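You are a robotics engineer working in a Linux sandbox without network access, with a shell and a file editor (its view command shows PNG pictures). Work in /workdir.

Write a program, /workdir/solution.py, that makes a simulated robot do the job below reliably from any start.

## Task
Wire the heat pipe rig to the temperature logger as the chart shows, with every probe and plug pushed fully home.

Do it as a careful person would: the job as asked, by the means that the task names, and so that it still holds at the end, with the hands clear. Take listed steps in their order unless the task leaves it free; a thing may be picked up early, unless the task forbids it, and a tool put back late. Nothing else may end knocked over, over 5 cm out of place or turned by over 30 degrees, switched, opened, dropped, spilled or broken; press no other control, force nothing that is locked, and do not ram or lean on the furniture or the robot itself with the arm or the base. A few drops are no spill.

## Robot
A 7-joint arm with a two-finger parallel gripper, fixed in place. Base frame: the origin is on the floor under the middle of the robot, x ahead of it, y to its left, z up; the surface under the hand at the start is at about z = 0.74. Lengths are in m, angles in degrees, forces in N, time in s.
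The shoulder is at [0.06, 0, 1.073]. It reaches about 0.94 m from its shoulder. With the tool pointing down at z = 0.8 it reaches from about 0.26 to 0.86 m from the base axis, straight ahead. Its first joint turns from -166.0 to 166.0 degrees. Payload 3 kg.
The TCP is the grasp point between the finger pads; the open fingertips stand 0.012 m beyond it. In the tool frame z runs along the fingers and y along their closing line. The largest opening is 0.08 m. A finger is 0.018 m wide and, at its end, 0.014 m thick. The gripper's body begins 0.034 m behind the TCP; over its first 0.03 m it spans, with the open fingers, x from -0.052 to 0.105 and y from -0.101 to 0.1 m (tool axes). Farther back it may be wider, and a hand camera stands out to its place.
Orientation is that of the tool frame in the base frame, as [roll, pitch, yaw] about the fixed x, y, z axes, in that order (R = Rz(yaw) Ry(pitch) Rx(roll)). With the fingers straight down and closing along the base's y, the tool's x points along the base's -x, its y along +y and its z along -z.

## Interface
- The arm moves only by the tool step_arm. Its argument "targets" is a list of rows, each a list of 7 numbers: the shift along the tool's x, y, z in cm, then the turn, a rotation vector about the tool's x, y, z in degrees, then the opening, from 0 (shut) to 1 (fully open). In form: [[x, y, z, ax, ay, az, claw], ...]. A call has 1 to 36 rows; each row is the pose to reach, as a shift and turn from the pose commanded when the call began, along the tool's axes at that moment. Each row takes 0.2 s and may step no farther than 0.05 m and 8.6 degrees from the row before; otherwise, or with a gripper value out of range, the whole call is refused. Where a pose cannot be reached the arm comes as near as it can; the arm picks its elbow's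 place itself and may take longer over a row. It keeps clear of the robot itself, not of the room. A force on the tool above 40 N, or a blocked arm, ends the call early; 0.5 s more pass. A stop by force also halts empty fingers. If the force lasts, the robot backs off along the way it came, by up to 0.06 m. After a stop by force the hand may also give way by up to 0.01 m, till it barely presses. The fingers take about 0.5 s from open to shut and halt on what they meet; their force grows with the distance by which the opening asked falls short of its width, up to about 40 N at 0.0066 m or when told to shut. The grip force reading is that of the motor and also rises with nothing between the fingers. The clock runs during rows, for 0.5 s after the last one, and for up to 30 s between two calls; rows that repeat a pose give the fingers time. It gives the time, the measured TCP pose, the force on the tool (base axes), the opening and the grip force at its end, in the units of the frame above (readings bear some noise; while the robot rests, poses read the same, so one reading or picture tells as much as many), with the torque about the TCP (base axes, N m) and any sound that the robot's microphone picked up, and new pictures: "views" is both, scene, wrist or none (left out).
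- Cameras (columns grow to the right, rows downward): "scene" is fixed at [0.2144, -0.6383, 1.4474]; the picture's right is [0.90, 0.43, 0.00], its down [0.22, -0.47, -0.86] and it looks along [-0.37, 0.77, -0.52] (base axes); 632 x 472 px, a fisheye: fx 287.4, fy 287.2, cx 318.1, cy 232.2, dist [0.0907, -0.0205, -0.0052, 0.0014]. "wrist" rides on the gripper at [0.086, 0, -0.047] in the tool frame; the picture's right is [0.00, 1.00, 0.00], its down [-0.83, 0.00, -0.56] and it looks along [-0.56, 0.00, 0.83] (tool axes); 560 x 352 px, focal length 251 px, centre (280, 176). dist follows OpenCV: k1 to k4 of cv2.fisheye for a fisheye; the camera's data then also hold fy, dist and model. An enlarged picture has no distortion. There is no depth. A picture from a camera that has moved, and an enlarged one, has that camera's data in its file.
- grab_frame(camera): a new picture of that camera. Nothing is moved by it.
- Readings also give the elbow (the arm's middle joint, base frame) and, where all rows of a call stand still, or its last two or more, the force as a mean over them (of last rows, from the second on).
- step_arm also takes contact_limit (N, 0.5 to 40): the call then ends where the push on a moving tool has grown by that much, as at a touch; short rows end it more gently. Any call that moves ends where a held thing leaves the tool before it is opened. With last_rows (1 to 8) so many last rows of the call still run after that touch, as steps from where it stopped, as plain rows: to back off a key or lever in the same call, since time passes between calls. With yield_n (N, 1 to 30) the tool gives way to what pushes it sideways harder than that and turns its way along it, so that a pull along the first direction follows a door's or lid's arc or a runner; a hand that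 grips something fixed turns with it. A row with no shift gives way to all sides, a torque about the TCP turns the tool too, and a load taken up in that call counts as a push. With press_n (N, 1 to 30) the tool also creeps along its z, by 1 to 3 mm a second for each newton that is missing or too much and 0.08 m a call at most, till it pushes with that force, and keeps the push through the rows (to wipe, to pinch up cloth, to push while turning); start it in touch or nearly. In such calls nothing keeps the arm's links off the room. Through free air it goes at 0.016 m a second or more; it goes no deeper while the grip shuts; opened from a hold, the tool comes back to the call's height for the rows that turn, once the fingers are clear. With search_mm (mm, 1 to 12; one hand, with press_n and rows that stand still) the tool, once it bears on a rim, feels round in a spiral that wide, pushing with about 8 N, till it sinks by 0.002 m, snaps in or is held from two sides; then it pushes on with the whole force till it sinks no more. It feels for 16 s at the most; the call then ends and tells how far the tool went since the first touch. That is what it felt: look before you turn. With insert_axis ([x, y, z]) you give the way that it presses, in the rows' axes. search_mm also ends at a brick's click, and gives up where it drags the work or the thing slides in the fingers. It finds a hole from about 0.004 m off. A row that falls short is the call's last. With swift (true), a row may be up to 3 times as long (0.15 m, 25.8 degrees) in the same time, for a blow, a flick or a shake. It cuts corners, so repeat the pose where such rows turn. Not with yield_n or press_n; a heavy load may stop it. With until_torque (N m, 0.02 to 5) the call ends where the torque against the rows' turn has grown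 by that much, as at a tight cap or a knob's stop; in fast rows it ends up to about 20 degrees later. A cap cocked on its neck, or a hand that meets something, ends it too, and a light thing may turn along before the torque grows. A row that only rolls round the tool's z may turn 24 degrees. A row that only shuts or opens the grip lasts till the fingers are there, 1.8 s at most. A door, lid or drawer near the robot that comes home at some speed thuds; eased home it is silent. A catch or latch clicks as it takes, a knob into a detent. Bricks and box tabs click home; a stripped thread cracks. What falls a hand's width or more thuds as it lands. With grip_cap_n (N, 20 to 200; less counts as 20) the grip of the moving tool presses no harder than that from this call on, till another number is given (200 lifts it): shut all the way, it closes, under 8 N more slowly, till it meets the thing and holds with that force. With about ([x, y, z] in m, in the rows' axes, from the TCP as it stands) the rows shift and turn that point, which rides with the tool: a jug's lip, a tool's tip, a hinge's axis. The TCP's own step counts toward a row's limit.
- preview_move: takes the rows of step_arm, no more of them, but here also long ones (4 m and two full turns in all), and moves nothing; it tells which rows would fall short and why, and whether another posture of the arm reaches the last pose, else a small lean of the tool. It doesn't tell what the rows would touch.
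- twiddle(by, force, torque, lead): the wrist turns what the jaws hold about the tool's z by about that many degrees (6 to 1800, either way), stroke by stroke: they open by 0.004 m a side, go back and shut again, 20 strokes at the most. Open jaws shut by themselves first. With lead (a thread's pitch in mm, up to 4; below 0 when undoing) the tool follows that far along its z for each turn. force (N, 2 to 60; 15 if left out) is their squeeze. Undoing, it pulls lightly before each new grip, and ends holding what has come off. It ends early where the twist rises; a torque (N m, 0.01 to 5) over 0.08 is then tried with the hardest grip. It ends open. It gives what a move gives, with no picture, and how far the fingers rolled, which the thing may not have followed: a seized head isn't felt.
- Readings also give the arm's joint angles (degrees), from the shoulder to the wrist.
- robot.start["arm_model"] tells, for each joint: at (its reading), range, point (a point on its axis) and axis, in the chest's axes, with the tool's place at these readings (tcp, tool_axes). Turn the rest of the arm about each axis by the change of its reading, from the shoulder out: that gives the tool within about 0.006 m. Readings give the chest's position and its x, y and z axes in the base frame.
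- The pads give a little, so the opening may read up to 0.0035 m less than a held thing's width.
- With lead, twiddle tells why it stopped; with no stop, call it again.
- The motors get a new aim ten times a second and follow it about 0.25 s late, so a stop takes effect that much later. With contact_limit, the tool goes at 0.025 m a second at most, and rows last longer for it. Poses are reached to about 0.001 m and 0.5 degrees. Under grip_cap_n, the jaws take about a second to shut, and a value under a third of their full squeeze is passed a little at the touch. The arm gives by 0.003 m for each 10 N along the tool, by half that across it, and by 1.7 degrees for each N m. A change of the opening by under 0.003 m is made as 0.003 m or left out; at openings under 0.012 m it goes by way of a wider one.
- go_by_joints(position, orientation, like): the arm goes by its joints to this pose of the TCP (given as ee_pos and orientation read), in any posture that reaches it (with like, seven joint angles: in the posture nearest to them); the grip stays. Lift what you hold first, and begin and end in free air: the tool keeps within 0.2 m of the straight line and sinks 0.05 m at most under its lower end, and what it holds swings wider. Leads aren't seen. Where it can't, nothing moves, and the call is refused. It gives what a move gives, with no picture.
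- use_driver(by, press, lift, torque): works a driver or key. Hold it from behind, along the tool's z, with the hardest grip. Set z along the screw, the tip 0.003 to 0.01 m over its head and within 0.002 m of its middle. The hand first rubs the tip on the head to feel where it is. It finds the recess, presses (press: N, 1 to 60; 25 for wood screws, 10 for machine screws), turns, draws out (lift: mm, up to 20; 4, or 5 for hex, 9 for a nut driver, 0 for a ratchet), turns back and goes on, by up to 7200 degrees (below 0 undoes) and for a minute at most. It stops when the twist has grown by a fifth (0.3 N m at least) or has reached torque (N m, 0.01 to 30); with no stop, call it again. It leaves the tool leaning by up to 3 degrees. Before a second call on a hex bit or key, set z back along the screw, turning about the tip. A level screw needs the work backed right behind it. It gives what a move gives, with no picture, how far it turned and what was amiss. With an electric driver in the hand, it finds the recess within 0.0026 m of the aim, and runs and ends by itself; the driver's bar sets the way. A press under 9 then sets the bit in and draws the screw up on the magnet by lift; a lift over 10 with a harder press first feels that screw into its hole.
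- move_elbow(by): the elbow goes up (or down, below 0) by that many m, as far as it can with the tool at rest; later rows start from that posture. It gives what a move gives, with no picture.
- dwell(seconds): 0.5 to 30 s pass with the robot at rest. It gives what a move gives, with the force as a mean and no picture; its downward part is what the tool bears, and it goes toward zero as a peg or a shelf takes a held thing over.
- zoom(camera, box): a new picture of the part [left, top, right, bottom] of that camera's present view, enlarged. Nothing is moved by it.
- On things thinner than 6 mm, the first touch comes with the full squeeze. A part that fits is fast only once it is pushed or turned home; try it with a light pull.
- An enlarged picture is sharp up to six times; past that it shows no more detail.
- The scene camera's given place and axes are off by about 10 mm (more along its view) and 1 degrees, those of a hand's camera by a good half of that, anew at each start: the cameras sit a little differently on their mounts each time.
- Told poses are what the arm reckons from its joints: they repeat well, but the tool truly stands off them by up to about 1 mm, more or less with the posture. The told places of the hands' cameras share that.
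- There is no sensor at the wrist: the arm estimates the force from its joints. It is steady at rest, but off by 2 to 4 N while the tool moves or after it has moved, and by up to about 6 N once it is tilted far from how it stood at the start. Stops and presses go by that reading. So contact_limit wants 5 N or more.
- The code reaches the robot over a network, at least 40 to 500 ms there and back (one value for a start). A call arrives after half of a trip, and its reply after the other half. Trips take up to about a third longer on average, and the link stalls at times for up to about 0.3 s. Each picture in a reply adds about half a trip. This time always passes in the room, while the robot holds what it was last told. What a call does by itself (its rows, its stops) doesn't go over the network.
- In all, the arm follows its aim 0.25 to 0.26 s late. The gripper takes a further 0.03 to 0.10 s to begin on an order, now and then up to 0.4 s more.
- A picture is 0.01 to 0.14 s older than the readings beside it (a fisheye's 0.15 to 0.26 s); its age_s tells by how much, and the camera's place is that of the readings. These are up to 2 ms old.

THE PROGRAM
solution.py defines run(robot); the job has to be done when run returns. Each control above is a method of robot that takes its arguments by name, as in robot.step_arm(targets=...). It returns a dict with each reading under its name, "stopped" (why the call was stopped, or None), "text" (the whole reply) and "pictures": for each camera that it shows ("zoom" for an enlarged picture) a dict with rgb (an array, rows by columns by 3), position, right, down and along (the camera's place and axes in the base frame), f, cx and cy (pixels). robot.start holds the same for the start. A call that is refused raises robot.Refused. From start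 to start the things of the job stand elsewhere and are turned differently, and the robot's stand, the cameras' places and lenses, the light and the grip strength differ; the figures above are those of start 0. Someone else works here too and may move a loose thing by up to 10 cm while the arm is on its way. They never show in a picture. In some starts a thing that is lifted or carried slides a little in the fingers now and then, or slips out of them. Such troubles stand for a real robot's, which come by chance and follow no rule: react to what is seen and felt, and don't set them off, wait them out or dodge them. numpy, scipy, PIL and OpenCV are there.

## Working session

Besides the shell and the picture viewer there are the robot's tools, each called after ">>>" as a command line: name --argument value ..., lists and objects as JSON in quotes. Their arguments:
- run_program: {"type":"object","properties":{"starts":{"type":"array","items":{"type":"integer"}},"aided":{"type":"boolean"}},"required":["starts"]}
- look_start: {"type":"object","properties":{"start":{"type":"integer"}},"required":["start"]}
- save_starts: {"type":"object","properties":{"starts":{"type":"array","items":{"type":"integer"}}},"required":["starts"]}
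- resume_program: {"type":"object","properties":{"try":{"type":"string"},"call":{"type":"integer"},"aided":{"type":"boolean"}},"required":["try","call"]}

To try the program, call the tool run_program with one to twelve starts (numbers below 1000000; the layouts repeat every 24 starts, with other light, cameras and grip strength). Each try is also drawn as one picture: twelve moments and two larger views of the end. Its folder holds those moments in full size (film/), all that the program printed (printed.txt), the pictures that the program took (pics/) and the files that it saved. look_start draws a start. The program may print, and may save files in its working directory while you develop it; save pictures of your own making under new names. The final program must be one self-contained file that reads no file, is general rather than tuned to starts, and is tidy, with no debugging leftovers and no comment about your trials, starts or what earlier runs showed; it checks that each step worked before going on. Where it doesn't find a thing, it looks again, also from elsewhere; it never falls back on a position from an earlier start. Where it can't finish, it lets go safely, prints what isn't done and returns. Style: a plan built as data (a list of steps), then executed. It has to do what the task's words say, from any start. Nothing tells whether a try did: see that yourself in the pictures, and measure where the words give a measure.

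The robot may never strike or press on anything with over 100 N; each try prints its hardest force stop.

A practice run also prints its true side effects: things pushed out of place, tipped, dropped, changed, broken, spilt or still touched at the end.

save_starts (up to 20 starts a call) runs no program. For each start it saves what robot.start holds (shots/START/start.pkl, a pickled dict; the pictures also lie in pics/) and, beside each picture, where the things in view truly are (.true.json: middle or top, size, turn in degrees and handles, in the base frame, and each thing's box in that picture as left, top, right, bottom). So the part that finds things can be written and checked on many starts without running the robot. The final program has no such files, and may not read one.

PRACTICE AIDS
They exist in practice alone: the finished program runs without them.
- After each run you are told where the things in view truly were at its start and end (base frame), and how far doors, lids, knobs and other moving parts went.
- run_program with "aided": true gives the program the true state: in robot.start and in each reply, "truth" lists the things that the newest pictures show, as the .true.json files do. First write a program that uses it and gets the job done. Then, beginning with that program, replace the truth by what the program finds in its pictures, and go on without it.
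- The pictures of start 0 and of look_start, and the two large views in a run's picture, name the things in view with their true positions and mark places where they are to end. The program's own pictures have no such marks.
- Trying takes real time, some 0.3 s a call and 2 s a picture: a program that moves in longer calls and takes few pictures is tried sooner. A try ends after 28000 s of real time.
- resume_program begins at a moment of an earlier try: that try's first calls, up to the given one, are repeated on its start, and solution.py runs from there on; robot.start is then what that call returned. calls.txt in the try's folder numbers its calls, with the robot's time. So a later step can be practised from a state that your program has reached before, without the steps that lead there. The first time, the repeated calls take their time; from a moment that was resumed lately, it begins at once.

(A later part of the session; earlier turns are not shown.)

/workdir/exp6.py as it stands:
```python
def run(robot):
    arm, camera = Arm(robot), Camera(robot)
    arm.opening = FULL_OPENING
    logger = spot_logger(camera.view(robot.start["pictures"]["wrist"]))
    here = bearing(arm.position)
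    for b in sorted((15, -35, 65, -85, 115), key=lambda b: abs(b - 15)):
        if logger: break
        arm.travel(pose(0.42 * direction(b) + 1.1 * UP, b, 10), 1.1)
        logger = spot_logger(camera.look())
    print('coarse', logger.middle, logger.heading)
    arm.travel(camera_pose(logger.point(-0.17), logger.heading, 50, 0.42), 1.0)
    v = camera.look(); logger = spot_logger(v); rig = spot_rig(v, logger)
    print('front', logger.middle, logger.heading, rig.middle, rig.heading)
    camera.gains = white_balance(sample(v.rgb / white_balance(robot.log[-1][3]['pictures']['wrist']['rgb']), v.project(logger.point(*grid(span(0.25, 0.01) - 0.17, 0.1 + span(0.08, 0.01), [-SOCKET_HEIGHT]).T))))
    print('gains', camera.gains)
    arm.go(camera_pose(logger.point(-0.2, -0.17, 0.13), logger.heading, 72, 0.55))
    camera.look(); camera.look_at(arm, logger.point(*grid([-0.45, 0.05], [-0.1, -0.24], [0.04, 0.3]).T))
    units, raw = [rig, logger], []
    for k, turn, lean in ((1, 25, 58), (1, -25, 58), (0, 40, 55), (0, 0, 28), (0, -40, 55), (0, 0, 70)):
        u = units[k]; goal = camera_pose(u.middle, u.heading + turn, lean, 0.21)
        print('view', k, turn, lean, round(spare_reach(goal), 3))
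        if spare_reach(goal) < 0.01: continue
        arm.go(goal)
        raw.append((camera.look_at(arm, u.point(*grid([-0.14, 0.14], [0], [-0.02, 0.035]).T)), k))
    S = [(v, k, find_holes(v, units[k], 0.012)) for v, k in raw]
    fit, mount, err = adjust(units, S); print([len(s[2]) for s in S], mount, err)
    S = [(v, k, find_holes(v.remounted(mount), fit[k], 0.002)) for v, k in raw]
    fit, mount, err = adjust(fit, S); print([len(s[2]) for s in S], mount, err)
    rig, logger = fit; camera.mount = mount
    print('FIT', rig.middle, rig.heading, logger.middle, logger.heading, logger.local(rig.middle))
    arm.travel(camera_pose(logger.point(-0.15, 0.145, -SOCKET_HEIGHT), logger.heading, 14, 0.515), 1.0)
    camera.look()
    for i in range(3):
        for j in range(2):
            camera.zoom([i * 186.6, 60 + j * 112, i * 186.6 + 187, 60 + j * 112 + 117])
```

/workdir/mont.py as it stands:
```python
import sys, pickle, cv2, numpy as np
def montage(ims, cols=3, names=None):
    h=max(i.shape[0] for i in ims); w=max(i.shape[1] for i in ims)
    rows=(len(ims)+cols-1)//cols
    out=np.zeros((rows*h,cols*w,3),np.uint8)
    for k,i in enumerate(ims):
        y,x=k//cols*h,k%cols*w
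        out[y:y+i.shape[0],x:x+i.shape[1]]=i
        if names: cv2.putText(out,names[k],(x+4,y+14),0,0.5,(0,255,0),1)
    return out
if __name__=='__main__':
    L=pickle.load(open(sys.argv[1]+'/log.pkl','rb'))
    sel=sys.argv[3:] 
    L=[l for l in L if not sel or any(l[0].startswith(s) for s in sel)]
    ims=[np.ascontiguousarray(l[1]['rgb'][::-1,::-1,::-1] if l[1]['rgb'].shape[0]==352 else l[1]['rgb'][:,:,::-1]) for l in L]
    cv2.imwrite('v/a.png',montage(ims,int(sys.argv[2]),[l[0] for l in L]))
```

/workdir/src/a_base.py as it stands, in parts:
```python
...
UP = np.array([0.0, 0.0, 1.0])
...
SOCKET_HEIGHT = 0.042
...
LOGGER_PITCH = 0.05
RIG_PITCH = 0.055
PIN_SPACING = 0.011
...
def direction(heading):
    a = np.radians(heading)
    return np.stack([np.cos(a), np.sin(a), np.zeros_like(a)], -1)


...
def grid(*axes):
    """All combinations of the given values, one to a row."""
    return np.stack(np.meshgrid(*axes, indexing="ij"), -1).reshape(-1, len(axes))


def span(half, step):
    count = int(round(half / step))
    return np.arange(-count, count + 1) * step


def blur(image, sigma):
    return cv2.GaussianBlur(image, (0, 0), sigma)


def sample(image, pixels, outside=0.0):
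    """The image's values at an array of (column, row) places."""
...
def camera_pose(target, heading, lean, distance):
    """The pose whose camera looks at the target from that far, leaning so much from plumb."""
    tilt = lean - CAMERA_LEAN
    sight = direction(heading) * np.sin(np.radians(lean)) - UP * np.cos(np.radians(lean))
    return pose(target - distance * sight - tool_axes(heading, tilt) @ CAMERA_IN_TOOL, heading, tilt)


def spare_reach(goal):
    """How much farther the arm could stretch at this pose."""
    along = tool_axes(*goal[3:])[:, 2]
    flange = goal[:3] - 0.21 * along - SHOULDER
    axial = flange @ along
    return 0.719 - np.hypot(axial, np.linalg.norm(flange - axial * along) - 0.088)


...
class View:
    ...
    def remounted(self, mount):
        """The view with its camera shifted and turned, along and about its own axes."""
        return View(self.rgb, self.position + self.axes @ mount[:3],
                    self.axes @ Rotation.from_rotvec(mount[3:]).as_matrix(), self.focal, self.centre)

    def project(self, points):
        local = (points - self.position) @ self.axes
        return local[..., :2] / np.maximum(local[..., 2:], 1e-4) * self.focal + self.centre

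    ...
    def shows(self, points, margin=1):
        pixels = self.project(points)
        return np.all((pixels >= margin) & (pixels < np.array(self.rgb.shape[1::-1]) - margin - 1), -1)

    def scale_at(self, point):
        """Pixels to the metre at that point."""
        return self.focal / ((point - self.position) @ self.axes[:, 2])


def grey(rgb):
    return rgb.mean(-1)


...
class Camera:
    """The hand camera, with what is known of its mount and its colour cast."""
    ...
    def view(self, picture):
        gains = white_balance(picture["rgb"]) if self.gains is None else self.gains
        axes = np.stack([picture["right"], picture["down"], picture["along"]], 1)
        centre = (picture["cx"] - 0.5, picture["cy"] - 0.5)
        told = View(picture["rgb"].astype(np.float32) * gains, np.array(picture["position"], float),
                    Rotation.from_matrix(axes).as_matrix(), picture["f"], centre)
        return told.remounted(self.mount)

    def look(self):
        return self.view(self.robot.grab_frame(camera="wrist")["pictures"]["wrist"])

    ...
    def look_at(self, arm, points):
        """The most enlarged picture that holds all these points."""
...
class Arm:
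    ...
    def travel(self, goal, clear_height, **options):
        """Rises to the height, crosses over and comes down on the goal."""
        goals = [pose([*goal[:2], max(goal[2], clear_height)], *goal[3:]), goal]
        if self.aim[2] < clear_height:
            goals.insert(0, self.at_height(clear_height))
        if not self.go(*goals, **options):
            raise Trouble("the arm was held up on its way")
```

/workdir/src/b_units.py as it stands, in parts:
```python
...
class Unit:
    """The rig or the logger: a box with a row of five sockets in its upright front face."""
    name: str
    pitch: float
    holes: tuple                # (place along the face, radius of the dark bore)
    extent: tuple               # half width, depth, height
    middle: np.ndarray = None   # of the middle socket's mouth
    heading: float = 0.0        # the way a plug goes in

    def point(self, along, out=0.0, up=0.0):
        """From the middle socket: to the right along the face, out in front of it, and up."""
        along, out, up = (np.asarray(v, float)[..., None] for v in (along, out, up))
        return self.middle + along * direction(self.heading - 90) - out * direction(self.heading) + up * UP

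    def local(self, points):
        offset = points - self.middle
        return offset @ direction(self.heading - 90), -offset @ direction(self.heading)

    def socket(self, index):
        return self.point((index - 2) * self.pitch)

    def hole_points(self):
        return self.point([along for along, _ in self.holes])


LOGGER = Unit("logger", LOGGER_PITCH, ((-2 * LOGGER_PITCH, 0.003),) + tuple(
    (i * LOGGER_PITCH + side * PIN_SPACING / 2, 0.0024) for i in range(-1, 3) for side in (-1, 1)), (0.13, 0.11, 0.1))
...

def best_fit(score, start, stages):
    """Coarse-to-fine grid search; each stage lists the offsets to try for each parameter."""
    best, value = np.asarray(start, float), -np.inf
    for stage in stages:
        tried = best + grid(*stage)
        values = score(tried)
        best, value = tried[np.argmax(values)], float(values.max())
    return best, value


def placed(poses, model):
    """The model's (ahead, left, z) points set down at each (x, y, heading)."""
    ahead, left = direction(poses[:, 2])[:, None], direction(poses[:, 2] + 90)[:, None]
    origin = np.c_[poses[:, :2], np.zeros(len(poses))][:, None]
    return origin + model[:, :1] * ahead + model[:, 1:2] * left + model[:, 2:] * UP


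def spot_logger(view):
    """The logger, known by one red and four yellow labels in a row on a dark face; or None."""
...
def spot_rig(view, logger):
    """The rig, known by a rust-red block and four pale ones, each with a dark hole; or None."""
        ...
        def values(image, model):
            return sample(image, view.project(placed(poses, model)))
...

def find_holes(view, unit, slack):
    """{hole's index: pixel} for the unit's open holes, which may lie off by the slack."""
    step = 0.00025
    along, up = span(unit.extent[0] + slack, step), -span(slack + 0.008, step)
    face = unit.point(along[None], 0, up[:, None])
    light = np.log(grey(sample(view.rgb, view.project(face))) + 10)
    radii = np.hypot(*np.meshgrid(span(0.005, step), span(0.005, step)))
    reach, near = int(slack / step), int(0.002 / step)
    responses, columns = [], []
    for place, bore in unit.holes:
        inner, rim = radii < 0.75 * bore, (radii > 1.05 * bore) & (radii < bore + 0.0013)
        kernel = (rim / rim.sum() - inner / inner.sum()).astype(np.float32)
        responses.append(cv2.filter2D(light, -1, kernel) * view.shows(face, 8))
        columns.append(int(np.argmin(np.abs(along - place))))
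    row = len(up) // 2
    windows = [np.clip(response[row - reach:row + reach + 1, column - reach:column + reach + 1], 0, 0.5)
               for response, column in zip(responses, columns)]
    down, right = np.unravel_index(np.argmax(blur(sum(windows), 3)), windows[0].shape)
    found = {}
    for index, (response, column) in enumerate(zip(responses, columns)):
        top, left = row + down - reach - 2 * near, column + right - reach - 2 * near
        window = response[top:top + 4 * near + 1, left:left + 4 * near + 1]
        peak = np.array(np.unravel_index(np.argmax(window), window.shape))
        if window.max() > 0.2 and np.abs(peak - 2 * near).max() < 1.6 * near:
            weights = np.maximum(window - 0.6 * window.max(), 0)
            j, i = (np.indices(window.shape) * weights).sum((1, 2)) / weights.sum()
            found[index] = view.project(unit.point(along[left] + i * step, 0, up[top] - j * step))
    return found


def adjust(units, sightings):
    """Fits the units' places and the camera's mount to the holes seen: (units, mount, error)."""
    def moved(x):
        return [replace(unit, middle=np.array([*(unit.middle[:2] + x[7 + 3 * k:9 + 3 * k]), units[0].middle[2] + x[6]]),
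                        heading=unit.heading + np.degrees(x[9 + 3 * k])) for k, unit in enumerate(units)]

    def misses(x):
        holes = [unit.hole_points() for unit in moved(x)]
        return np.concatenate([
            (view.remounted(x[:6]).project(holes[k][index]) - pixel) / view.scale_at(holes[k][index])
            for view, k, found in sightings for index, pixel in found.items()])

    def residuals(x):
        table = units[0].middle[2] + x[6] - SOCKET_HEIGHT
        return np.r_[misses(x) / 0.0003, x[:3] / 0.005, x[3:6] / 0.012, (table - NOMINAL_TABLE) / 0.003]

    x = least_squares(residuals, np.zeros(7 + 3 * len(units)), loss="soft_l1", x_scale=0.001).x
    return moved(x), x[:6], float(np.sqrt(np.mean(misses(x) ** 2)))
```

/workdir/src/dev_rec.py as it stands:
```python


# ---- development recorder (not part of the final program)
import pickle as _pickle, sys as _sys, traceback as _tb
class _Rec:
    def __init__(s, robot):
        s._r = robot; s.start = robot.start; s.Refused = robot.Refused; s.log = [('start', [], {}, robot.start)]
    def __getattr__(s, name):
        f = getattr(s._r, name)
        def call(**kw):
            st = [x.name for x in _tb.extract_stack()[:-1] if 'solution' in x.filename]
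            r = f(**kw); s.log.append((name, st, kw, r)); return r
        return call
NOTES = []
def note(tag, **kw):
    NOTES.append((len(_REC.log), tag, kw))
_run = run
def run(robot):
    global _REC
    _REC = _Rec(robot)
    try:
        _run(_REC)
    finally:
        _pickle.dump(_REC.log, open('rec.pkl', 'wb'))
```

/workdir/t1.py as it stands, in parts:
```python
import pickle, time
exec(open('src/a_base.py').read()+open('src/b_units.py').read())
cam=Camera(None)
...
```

>>> run_program --starts '[0,9,11]' --aided true

```text
start 0: the program ran to its end; ended at 39 s after 27 calls; force stops 0; side effects: none; picture: runs/008_start0/film.png
truly, at the start (base frame, m): heater lead middle [0.521, 0.337, 0.743]; red plug middle [0.364, 0.544, 0.748], turned 37.0 degrees; red plug middle [0.679, 0.131, 0.748], turned -143.0 degrees; thermocouple lead middle [0.65, 0.215, 0.743]; steel probe middle [0.475, 0.41, 0.748], turned 43.0 degrees; yellow plug middle [0.824, 0.019, 0.748], turned -138.0 degrees; thermocouple lead middle [0.486, 0.282, 0.743]; steel probe middle [0.327, 0.49, 0.748], turned 37.0 degrees; yellow plug middle [0.645, 0.074, 0.748], turned -143.0 degrees; thermocouple lead middle [0.546, 0.12, 0.743]; steel probe middle [0.34, 0.283, 0.748], turned 52.0 degrees; yellow plug middle [0.751, -0.043, 0.748], turned -128.0 degrees; thermocouple lead middle [0.48, 0.064, 0.743]; steel probe middle [0.287, 0.241, 0.748], turned 48.0 degrees; yellow plug middle [0.673, -0.113, 0.748], turned -132.0 degrees
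truly, at the end (base frame, m): heater lead middle [0.521, 0.337, 0.743]; red plug middle [0.364, 0.544, 0.748], turned 37.0 degrees; red plug middle [0.679, 0.131, 0.748], turned -143.0 degrees; thermocouple lead middle [0.65, 0.215, 0.743]; steel probe middle [0.475, 0.41, 0.748], turned 43.0 degrees; yellow plug middle [0.824, 0.019, 0.748], turned -138.0 degrees; thermocouple lead middle [0.486, 0.282, 0.743]; steel probe middle [0.327, 0.49, 0.748], turned 37.0 degrees; yellow plug middle [0.645, 0.074, 0.748], turned -143.0 degrees; thermocouple lead middle [0.546, 0.12, 0.743]; steel probe middle [0.34, 0.283, 0.748], turned 52.0 degrees; yellow plug middle [0.751, -0.043, 0.748], turned -128.0 degrees; thermocouple lead middle [0.48, 0.064, 0.743]; steel probe middle [0.287, 0.241, 0.748], turned 48.0 degrees; yellow plug middle [0.673, -0.113, 0.748], turned -132.0 degrees
coarse [0.76342154 0.18266451 0.782     ] 43.5
front [0.75959221 0.18147906 0.782     ] 45.0 [0.51373884 0.43177463 0.782     ] 45.0
gains [1.0552294  0.97379965 0.9741941 ]
view 1 25 58 0.162
view 1 -25 58 0.241
view 0 40 55 0.282
view 0 0 28 0.173
view 0 -40 55 0.287
view 0 0 70 0.376
[8, 6, 3, 1, 2, 2] [-0.01476701 -0.00095251  0.00440178  0.017838   -0.01583423  0.05126498] 0.001998643517977231
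[8, 6, 2, 3, 2, 0] [-0.01632412 -0.00236804  0.00292723  0.0133947  -0.01428004  0.0483084 ] 0.0009354929049818821
FIT [0.52757389 0.41867824 0.78192887] 41.929914219131334 [0.77127303 0.16832744 0.78192887] 40.0156810672949 (np.float64(-0.3484336683670304), np.float64(0.025666622986941112))

start 9: the program ran to its end; ended at 33 s after 25 calls; force stops 0; side effects: none; picture: runs/008_start9/film.png
truly, at the start (base frame, m): heater lead middle [0.703, -0.172, 0.743]; red plug middle [0.72, 0.085, 0.748], turned -14.0 degrees; red plug middle [0.688, -0.43, 0.748], turned 171.0 degrees; thermocouple lead middle [0.718, -0.239, 0.743]; steel probe middle [0.734, 0.022, 0.748], turned -7.0 degrees; yellow plug middle [0.704, -0.501, 0.748], turned 170.0 degrees; thermocouple lead middle [0.676, -0.098, 0.744]; steel probe middle [0.623, 0.159, 0.748], turned 12.0 degrees; yellow plug middle [0.744, -0.35, 0.748], turned -160.0 degrees; thermocouple lead middle [0.546, -0.162, 0.743]; steel probe middle [0.542, 0.1, 0.748], turned 1.0 degrees; yellow plug middle [0.55, -0.424, 0.748], turned -179.0 degrees; thermocouple lead middle [0.469, -0.211, 0.743]; steel probe middle [0.475, 0.05, 0.748], turned -1.0 degrees; yellow plug middle [0.464, -0.473, 0.748], turned 179.0 degrees
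truly, at the end (base frame, m): heater lead middle [0.703, -0.172, 0.743]; red plug middle [0.72, 0.085, 0.748], turned -14.0 degrees; red plug middle [0.688, -0.43, 0.748], turned 171.0 degrees; thermocouple lead middle [0.718, -0.239, 0.743]; steel probe middle [0.734, 0.022, 0.748], turned -7.0 degrees; yellow plug middle [0.704, -0.501, 0.748], turned 170.0 degrees; thermocouple lead middle [0.676, -0.098, 0.744]; steel probe middle [0.623, 0.159, 0.748], turned 12.0 degrees; yellow plug middle [0.744, -0.35, 0.748], turned -160.0 degrees; thermocouple lead middle [0.546, -0.162, 0.743]; steel probe middle [0.542, 0.1, 0.748], turned 1.0 degrees; yellow plug middle [0.55, -0.424, 0.748], turned -179.0 degrees; thermocouple lead middle [0.469, -0.211, 0.743]; steel probe middle [0.475, 0.05, 0.748], turned -1.0 degrees; yellow plug middle [0.464, -0.473, 0.748], turned 179.0 degrees
coarse [ 0.75701556 -0.34491162  0.782     ] 0.0
front [ 0.76030897 -0.35164029  0.782     ] 0.0 [ 0.76262688 -0.01129473  0.782     ] -0.5
gains [0.9876264 0.9626112 1.0531875]
view 1 25 58 0.112
view 1 -25 58 0.181
view 0 40 55 0.208
view 0 0 28 0.097
view 0 -40 55 0.21
view 0 0 70 0.302
[5, 7, 3, 3, 5, 4] [ 0.00124438 -0.00274173 -0.00293851 -0.00856318  0.00655644 -0.00652485] 0.00018437712364971156
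[9, 9, 5, 5, 5, 5] [ 0.00204989 -0.00244329 -0.00342283 -0.00932702  0.0038563  -0.00528908] 0.0002166995048695642
FIT [ 0.76425136 -0.00492942  0.77994605] 0.21029653468397835 [ 0.76436623 -0.34960271  0.77994605] 0.1271047998246858 (np.float64(-0.34467269518111915), np.float64(-0.0006497463080332027))

start 11: the program ran to its end; ended at 46 s after 31 calls; force stops 0; side effects: none; picture: runs/008_start11/film.png
truly, at the start (base frame, m): heater lead middle [0.287, 0.605, 0.743]; red plug middle [0.029, 0.637, 0.748], turned 83.0 degrees; red plug middle [0.544, 0.574, 0.748], turned -97.0 degrees; thermocouple lead middle [0.382, 0.637, 0.743]; steel probe middle [0.12, 0.636, 0.748], turned 90.0 degrees; yellow plug middle [0.644, 0.639, 0.748], turned -90.0 degrees; thermocouple lead middle [0.232, 0.505, 0.743]; steel probe middle [-0.029, 0.522, 0.748], turned 86.0 degrees; yellow plug middle [0.494, 0.489, 0.748], turned -94.0 degrees; thermocouple lead middle [0.287, 0.44, 0.743]; steel probe middle [0.025, 0.445, 0.748], turned 89.0 degrees; yellow plug middle [0.548, 0.434, 0.748], turned -91.0 degrees; thermocouple lead middle [0.197, 0.367, 0.743]; steel probe middle [-0.065, 0.369, 0.748], turned 89.0 degrees; yellow plug middle [0.459, 0.364, 0.748], turned -91.0 degrees
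truly, at the end (base frame, m): heater lead middle [0.287, 0.605, 0.743]; red plug middle [0.029, 0.637, 0.748], turned 83.0 degrees; red plug middle [0.544, 0.574, 0.748], turned -97.0 degrees; thermocouple lead middle [0.382, 0.637, 0.743]; steel probe middle [0.12, 0.636, 0.748], turned 90.0 degrees; yellow plug middle [0.644, 0.639, 0.748], turned -90.0 degrees; thermocouple lead middle [0.232, 0.505, 0.743]; steel probe middle [-0.029, 0.522, 0.748], turned 86.0 degrees; yellow plug middle [0.494, 0.489, 0.748], turned -94.0 degrees; thermocouple lead middle [0.287, 0.44, 0.743]; steel probe middle [0.025, 0.445, 0.748], turned 89.0 degrees; yellow plug middle [0.548, 0.434, 0.748], turned -91.0 degrees; thermocouple lead middle [0.197, 0.367, 0.743]; steel probe middle [-0.065, 0.369, 0.748], turned 89.0 degrees; yellow plug middle [0.459, 0.364, 0.748], turned -91.0 degrees
coarse [0.44551086 0.67060319 0.782     ] 90.0
front [0.44103037 0.66715755 0.782     ] 89.25 [0.09804434 0.67117477 0.782     ] 89.25
gains [0.989846   0.98220736 1.0297529 ]
view 1 25 58 0.122
view 1 -25 58 0.196
view 0 40 55 0.234
view 0 0 28 0.128
view 0 -40 55 0.244
view 0 0 70 0.331
[9, 5, 3, 5, 4, 5] [-2.52326908e-03 -1.27725347e-03 -6.02203122e-03  4.89928167e-05
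 -8.57018046e-03 -8.34545755e-03] 0.0033198518678309824
[9, 9, 5, 5, 5, 5] [-0.00403859 -0.00048146 -0.00592162  0.00531323 -0.00395526 -0.00918929] 5.184541147259057e-05
FIT [0.10428146 0.66515488 0.78187051] 90.05983553922755 [0.44933576 0.66542727 0.78187051] 90.08750816044933 (np.float64(-0.34505431617114046), np.float64(-0.00025461656730906))
```

```bash
cd /workdir; cat > rm.py <<'EOF'
import sys, pickle, cv2, numpy as np
from mont import montage
L=pickle.load(open(sys.argv[1]+'/rec.pkl','rb'))
cols=int(sys.argv[2]); sc=float(sys.argv[3]); lo=int(sys.argv[4]) if len(sys.argv)>4 else 1; hi=int(sys.argv[5]) if len(sys.argv)>5 else 10**6
flt=sys.argv[6:] 
ims=[];names=[]
for i,(n,st,kw,r) in enumerate(L):
    if lo<=i<=hi and r.get('pictures') and (not flt or any(f in st for f in flt)):
        for c,p in r['pictures'].items():
            im=np.ascontiguousarray(p['rgb'][::-1,::-1,::-1] if p['rgb'].shape[0]==352 else p['rgb'][:,:,::-1])
            ims.append(cv2.resize(im,None,fx=sc,fy=sc,interpolation=cv2.INTER_AREA)); names.append(f"{i} {[s for s in st if s not in ('look','zoom','look_at','run')][-1:]}")
cv2.imwrite('v/a.png',montage(ims,cols,names))
EOF
python3 rm.py $(ls -d runs/*_start0 | tail -1) 4 0.75
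```

```text
(no output)
```

View /workdir/v/a.png

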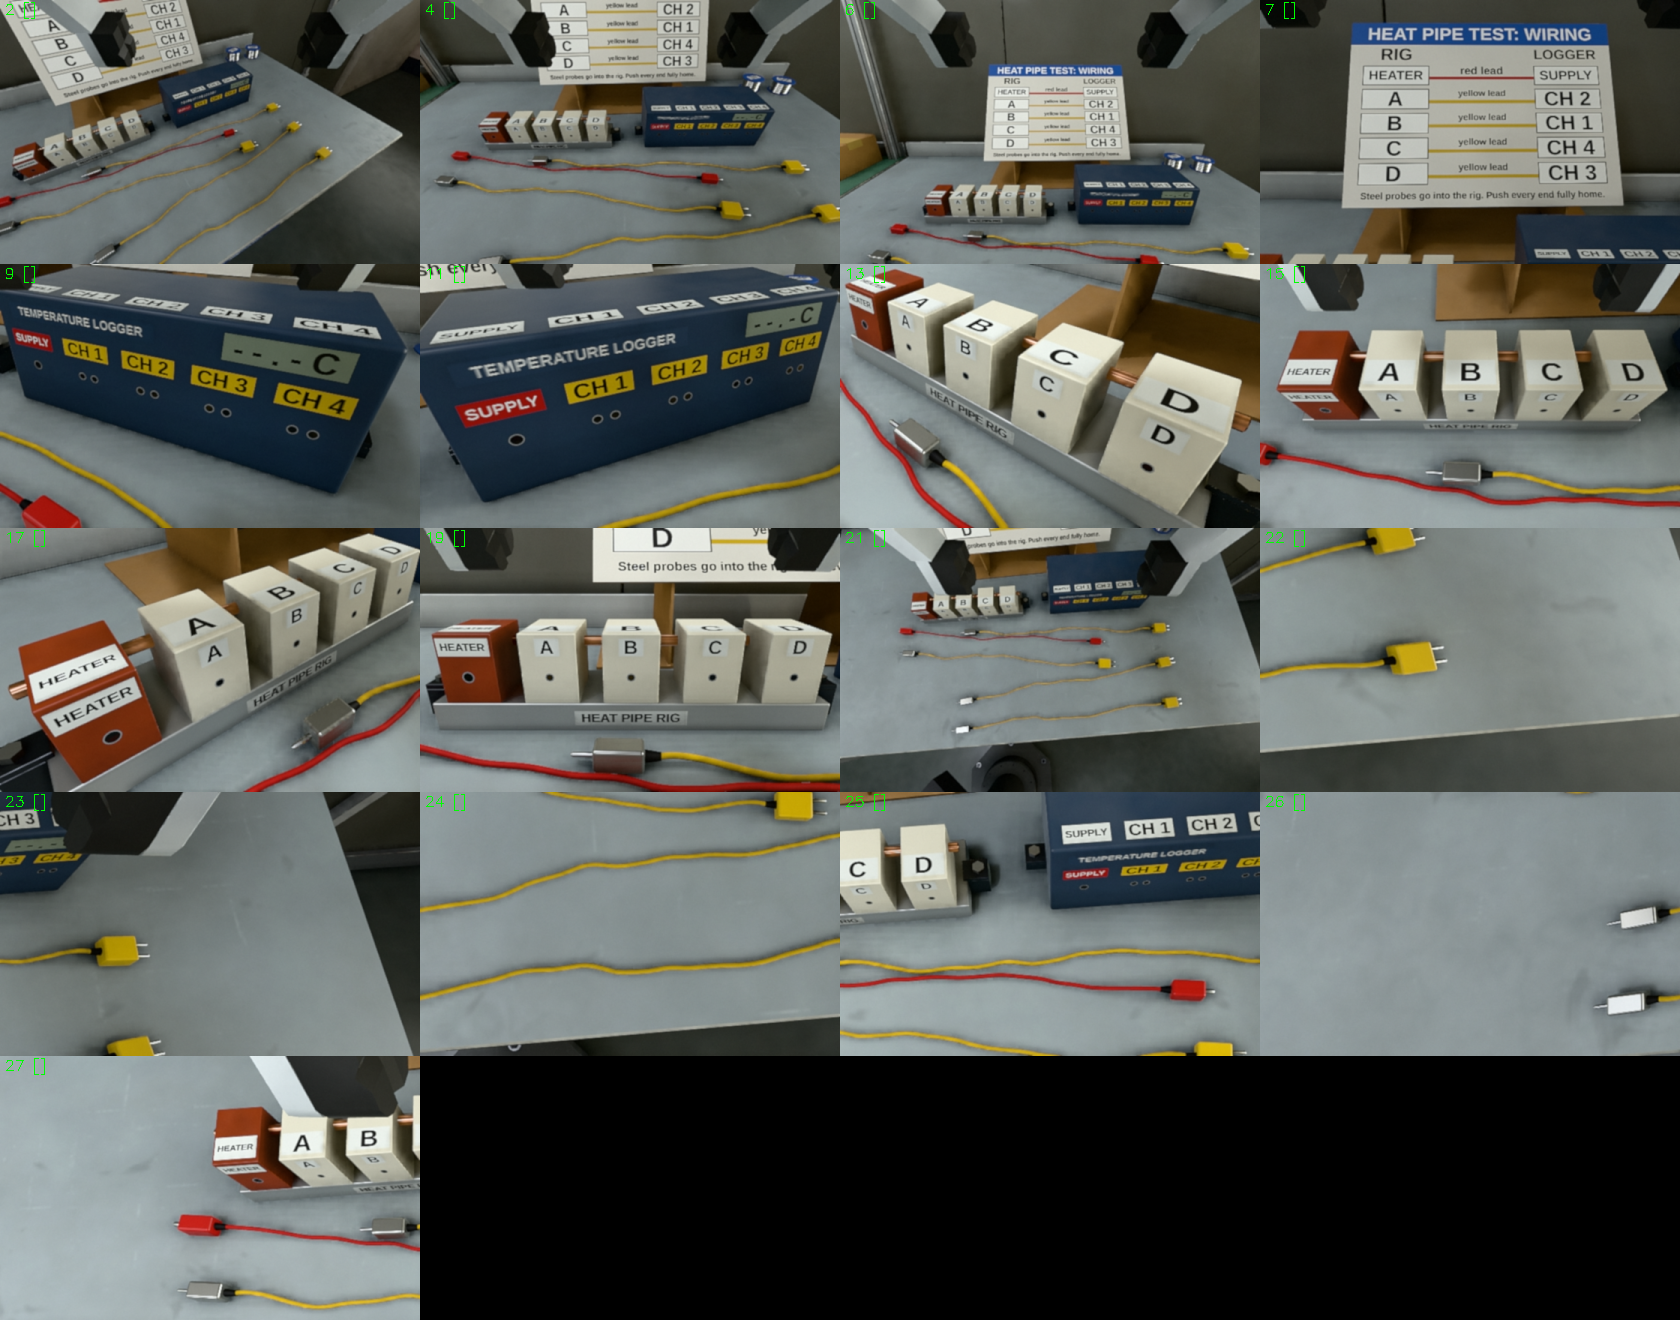

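```bash
cd /workdir; python3 - <<'EOF'
s=open('src/b_units.py').read()
a=s.index('def find_holes'); b=s.index('def adjust')
s=s[:a]+'''def find_holes(view, unit, slack):
    """{hole's index: pixel} for the unit's open holes; the unit may stand off by the slack."""
    step, near = 0.00025, 12
    along, up = span(unit.extent[0] + 3 * slack, step), span(2 * slack + 0.008, step)
    face = unit.point(along[None], 0, up[:, None])
    light = np.log(grey(sample(view.rgb, view.project(face))) + 10)
    radii = np.hypot(*np.meshgrid(span(0.005, step), span(0.005, step)))
    inner, rim = radii < 0.0018, (radii > 0.0026) & (radii < 0.004)
    response = cv2.filter2D(light, -1, (rim / rim.sum() - inner / inner.sum()).astype(np.float32))
    response *= view.shows(face, 6)
    rough = blur(np.clip(response, 0, 0.5), 4)
    holes = np.array([[0, -place, 0] for place in unit.holes])

    def on_face(poses):
        rays = placed(poses[:, [0, 1, 3]], holes) + poses[:, None, 2:3] * UP - view.position
        inward = direction(unit.heading)
        points = view.position + rays * ((unit.middle - view.position) @ inward / (rays @ inward))[..., None]
        return np.stack([unit.local(points)[0] - along[0], points[..., 2] - unit.middle[2] - up[0]], -1) / step

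    offsets = span(slack, 0.001)
    fit, _ = best_fit(lambda poses: sample(rough, on_face(poses)).sum(1), [*unit.middle, unit.heading],
                      [(offsets, offsets, offsets, span(150 * slack, 0.75))])
    found = {}
    for index, (column, row) in enumerate(np.round(on_face(fit[None])[0]).astype(int) - near):
        window = response[max(row, 0):row + 2 * near + 1, max(column, 0):column + 2 * near + 1]
        if window.shape != (2 * near + 1, 2 * near + 1) or window.max() < 0.15:
            continue
        weights = np.maximum(window - 0.5 * window.max(), 0)
        j, i = (np.indices(window.shape) * weights).sum((1, 2)) / weights.sum()
        if np.hypot(i - near, j - near) < near / 2:
            found[index] = view.project(unit.point(along[column] + i * step, 0, up[row] + j * step))
    return found


'''+s[b:]
s=s.replace("    holes: tuple                # (place along the face, radius of the dark bore)","    holes: tuple                # their places along the face")
s=s.replace("self.point([along for along, _ in self.holes])","self.point(self.holes)")
a=s.index('LOGGER = Unit'); b=s.index('def best_fit')
s=s[:a]+'''LOGGER = Unit("logger", LOGGER_PITCH, (-2 * LOGGER_PITCH,) + tuple(
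    i * LOGGER_PITCH + side * PIN_SPACING / 2 for i in range(-1, 3) for side in (-1, 1)), (0.13, 0.11, 0.1))
RIG = Unit("rig", RIG_PITCH, tuple(i * RIG_PITCH for i in range(-2, 3)), (0.14, 0.07, 0.072))


'''+s[b:]
open('src/b_units.py','w').write(s)
EOF
cat > t2.py <<'EOF'
import pickle, time, sys, glob
exec(open('src/a_base.py').read()+open('src/b_units.py').read())
np.set_printoptions(suppress=True, precision=4, linewidth=200)
for d in sys.argv[1:]:
    L=pickle.load(open(d+'/rec.pkl','rb')); cam=Camera(None)
    P=[p for l in L[1:] for p in l[3].get('pictures',{}).values()]
    P=P[:-7]; v=cam.view(P[-9]); lg=spot_logger(v); rg=spot_rig(v,lg)
    t=time.time()
    raw=[(cam.view(p),k) for p,k in zip(P[-6:],(1,1,0,0,0,0))]; units=[rg,lg]
    S = [(v, k, find_holes(v, units[k], 0.012)) for v, k in raw]
    fit, mount, err = adjust(units, S); n1=[len(s[2]) for s in S]; e1=err
    S = [(v, k, find_holes(v.remounted(mount), fit[k], 0.002)) for v, k in raw]
    fit, mount, err = adjust(fit, S); rig,logger=fit
    print(d[-8:], sum(n1), round(e1*1e3,2), sum(len(s[2]) for s in S), round(err*1e3,2), mount[:3]*1e3, np.degrees(mount[3:]), rig.middle, round(rig.heading,2), round(logger.heading,2), np.array(logger.local(rig.middle)), round(time.time()-t,1))
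    pickle.dump((rig.middle,rig.heading,logger.middle,logger.heading,mount),open(d+'/fit.pkl','wb'))
EOF
python3 t2.py runs/008*
```

```text
8_start0 37 0.09 38 0.09 [3.0467 4.0795 6.1668] [ 0.7995  0.1405 -0.2044] [0.51   0.4305 0.7819] 44.86 44.89 [-0.3452  0.0007] 1.4
_start11 38 0.05 38 0.05 [-4.0019 -0.4809 -5.9046] [ 0.3045 -0.2355 -0.5203] [0.1043 0.6652 0.7819] 90.05 90.08 [-0.3451 -0.0002] 1.5
8_start9 37 0.2 38 0.22 [ 2.1014 -2.455  -3.4256] [-0.5372  0.2055 -0.2942] [ 0.7643 -0.0049  0.7799] 0.19 0.11 [-0.3447 -0.0005] 1.4
```

```bash
cd /workdir; cat > t3.py <<'EOF'
import sys; sys.argv=sys.argv[:2]
exec(open('t2.py').read())
for v,k,f in S:
    H=fit[k].hole_points(); w=v.remounted(mount)
    print(k, round(v.focal), np.array([(w.project(H[i])-p)/w.scale_at(H[i])*1e3 for i,p in f.items()]).T.round(2).tolist())
for l in L[1:]:
    r=l[3]
    if l[0]=='step_arm': print(r['t'],r['ee_pos'],r['orientation'],r['joint angles'])
    else:
        p=list(r['pictures'].values())[0]; print('    ',r.get('t'),p['age_s'],p['position'])
EOF
python3 t3.py runs/008_start9 | head -28
```

```text
8_start9 37 0.2 38 0.22 [ 2.1014 -2.455  -3.4256] [-0.5372  0.2055 -0.2942] [ 0.7643 -0.0049  0.7799] 0.19 0.11 [-0.3447 -0.0005] 1.4
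1 392 [[0.13, 0.09, 0.11, 0.13, 0.11, 0.18, 0.16, 0.19, 0.17], [-0.07, 0.03, -0.02, 0.02, 0.01, 0.02, 0.02, 0.06, 0.04]]
1 392 [[-0.08, -0.12, -0.1, -0.1, -0.09, -0.11, -0.11, -0.12, -0.12], [0.21, 0.24, 0.2, 0.21, 0.2, 0.17, 0.16, 0.17, 0.2]]
0 420 [[-0.07, -0.17, -0.22, -0.19, -0.19], [0.05, -0.01, -0.04, -0.15, -0.15]]
0 359 [[0.27, 0.37, 0.45, 0.59, 0.77], [-0.19, -0.05, 0.04, 0.0, 0.1]]
0 420 [[0.16, 0.06, 0.06, 0.07, 0.19], [-0.3, -0.13, -0.17, -0.22, -0.3]]
0 396 [[-0.36, -0.48, -0.48, -0.47, -0.42], [0.06, 0.01, -0.1, -0.18, -0.24]]
2.5 [0.5309, -0.1755, 1.0308] [179.8, 15.9, -180.0] [-0.4, -11.6, -21.0, 142.0, 3.3, 34.2, -24.1]
     None 0.03 [ 0.4363 -0.1755  1.0527]
6.6 [0.5038, -0.1519, 1.0973] [180.0, 38.1, 180.0] [1.8, -29.7, -22.4, 156.5, 7.8, 15.4, -28.3]
     None 0.03 [ 0.4078 -0.1521  1.0816]
     None 0.031 [ 0.4078 -0.1522  1.0817]
10.2 [0.6866, -0.3853, 0.884] [180.0, 24.2, -155.0] [-1.8, 50.8, -43.9, 87.4, 68.0, 57.8, -97.1]
     None 0.019 [ 0.5995 -0.4268  0.892 ]
12.9 [0.6873, -0.318, 0.8852] [179.8, 24.0, 155.0] [21.9, 50.7, -54.0, 103.7, 72.4, 34.6, -46.0]
     None 0.019 [ 0.5994 -0.277   0.8935]
16.1 [0.7044, -0.0582, 0.8893] [-179.8, 21.0, -140.2] [34.3, 35.6, -44.7, 111.7, 63.7, 42.7, -90.4]
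     None 0.03 [ 0.6305 -0.1203  0.9023]
18.9 [0.744, -0.0114, 0.9117] [-179.8, -6.3, 179.3] [39.4, 53.1, -55.8, 85.1, 43.2, 72.3, -22.7]
     None 0.04 [ 0.6647 -0.0103  0.9679]
21.6 [0.7049, 0.0372, 0.8894] [-179.9, 21.1, 139.3] [67.5, 56.0, -66.1, 112.8, 56.6, 37.7, 15.0]
     None 0.017 [0.6323 0.1006 0.9025]
24.2 [0.6619, -0.0106, 0.8666] [179.8, 36.2, 179.2] [53.0, 37.5, -47.8, 122.3, 112.7, 15.8, -87.5]
     None 0.037 [ 0.5657 -0.0093  0.8539]
29.6 [0.5589, -0.1999, 1.1637] [180.0, -19.9, -179.8] [44.9, 25.8, -78.8, 91.6, 13.8, 99.9, -36.2]
     None 0.037 [ 0.4954 -0.2004  1.2372]
     None 0.038 [ 0.4955 -0.2003  1.2372]
     None 0.039 [ 0.4955 -0.2003  1.2371]
```

```bash
cd /workdir; python3 - <<'EOF'
s=open('exp6.py').read()
a=s.index("    arm.travel(camera_pose(logger.point(-0.15, 0.145")
s=s[:a]+'''    arm.travel(camera_pose(logger.point(-0.14, 0.15, -SOCKET_HEIGHT), logger.heading, 14, 0.515), 1.0)
    camera.look(); truth = robot.log[-1][3]['truth']
    for i in range(3):
        for j in range(2):
            camera.look_at(arm, logger.point(*grid(-0.68 + 0.36 * i + np.array([-0.005, 0.365]), -0.02 + 0.19 * j + np.array([-0.005, 0.195]), [-SOCKET_HEIGHT]).T))
    T = sorted([t for t in truth if 'size' in t and 'chart' not in t['name'] and ('plug' in t['name'] or 'probe' in t['name'])], key=lambda t: logger.local(np.array(t['centre']))[0])
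    for t in T:
        c = np.array(t['centre']); h = t['yaw'] + 90
        if logger.local(c)[1] < 0.12: h = logger.heading
        for lean in (35, 45, 55):
            goal = camera_pose(c, h, lean, 0.19)
            if spare_reach(goal) > 0.01: break
        if spare_reach(goal) < 0.005: continue
        arm.travel(goal, 0.9)
        camera.look_at(arm, c + grid(span(0.04, 0.04), span(0.04, 0.04), [0]))
'''
s=s.replace("print('view', k, turn, lean, round(spare_reach(goal), 3))","pass").replace("print('gains', camera.gains)","").replace("print('coarse', logger.middle, logger.heading)","").replace("print('front', logger.middle, logger.heading, rig.middle, rig.heading)","")
s=s.replace("; print([len(s[2]) for s in S], mount, err)","")
s=s.replace("print('FIT', rig.middle, rig.heading, logger.middle, logger.heading, logger.local(rig.middle))","_pickle.dump((rig.middle,rig.heading,logger.middle,logger.heading,mount,camera.gains,err),open('fit.pkl','wb'))")
open('exp6.py','w').write(s)
EOF
cat src/a_base.py src/b_units.py exp6.py src/dev_rec.py > solution.py
```

```text
(no output)
```

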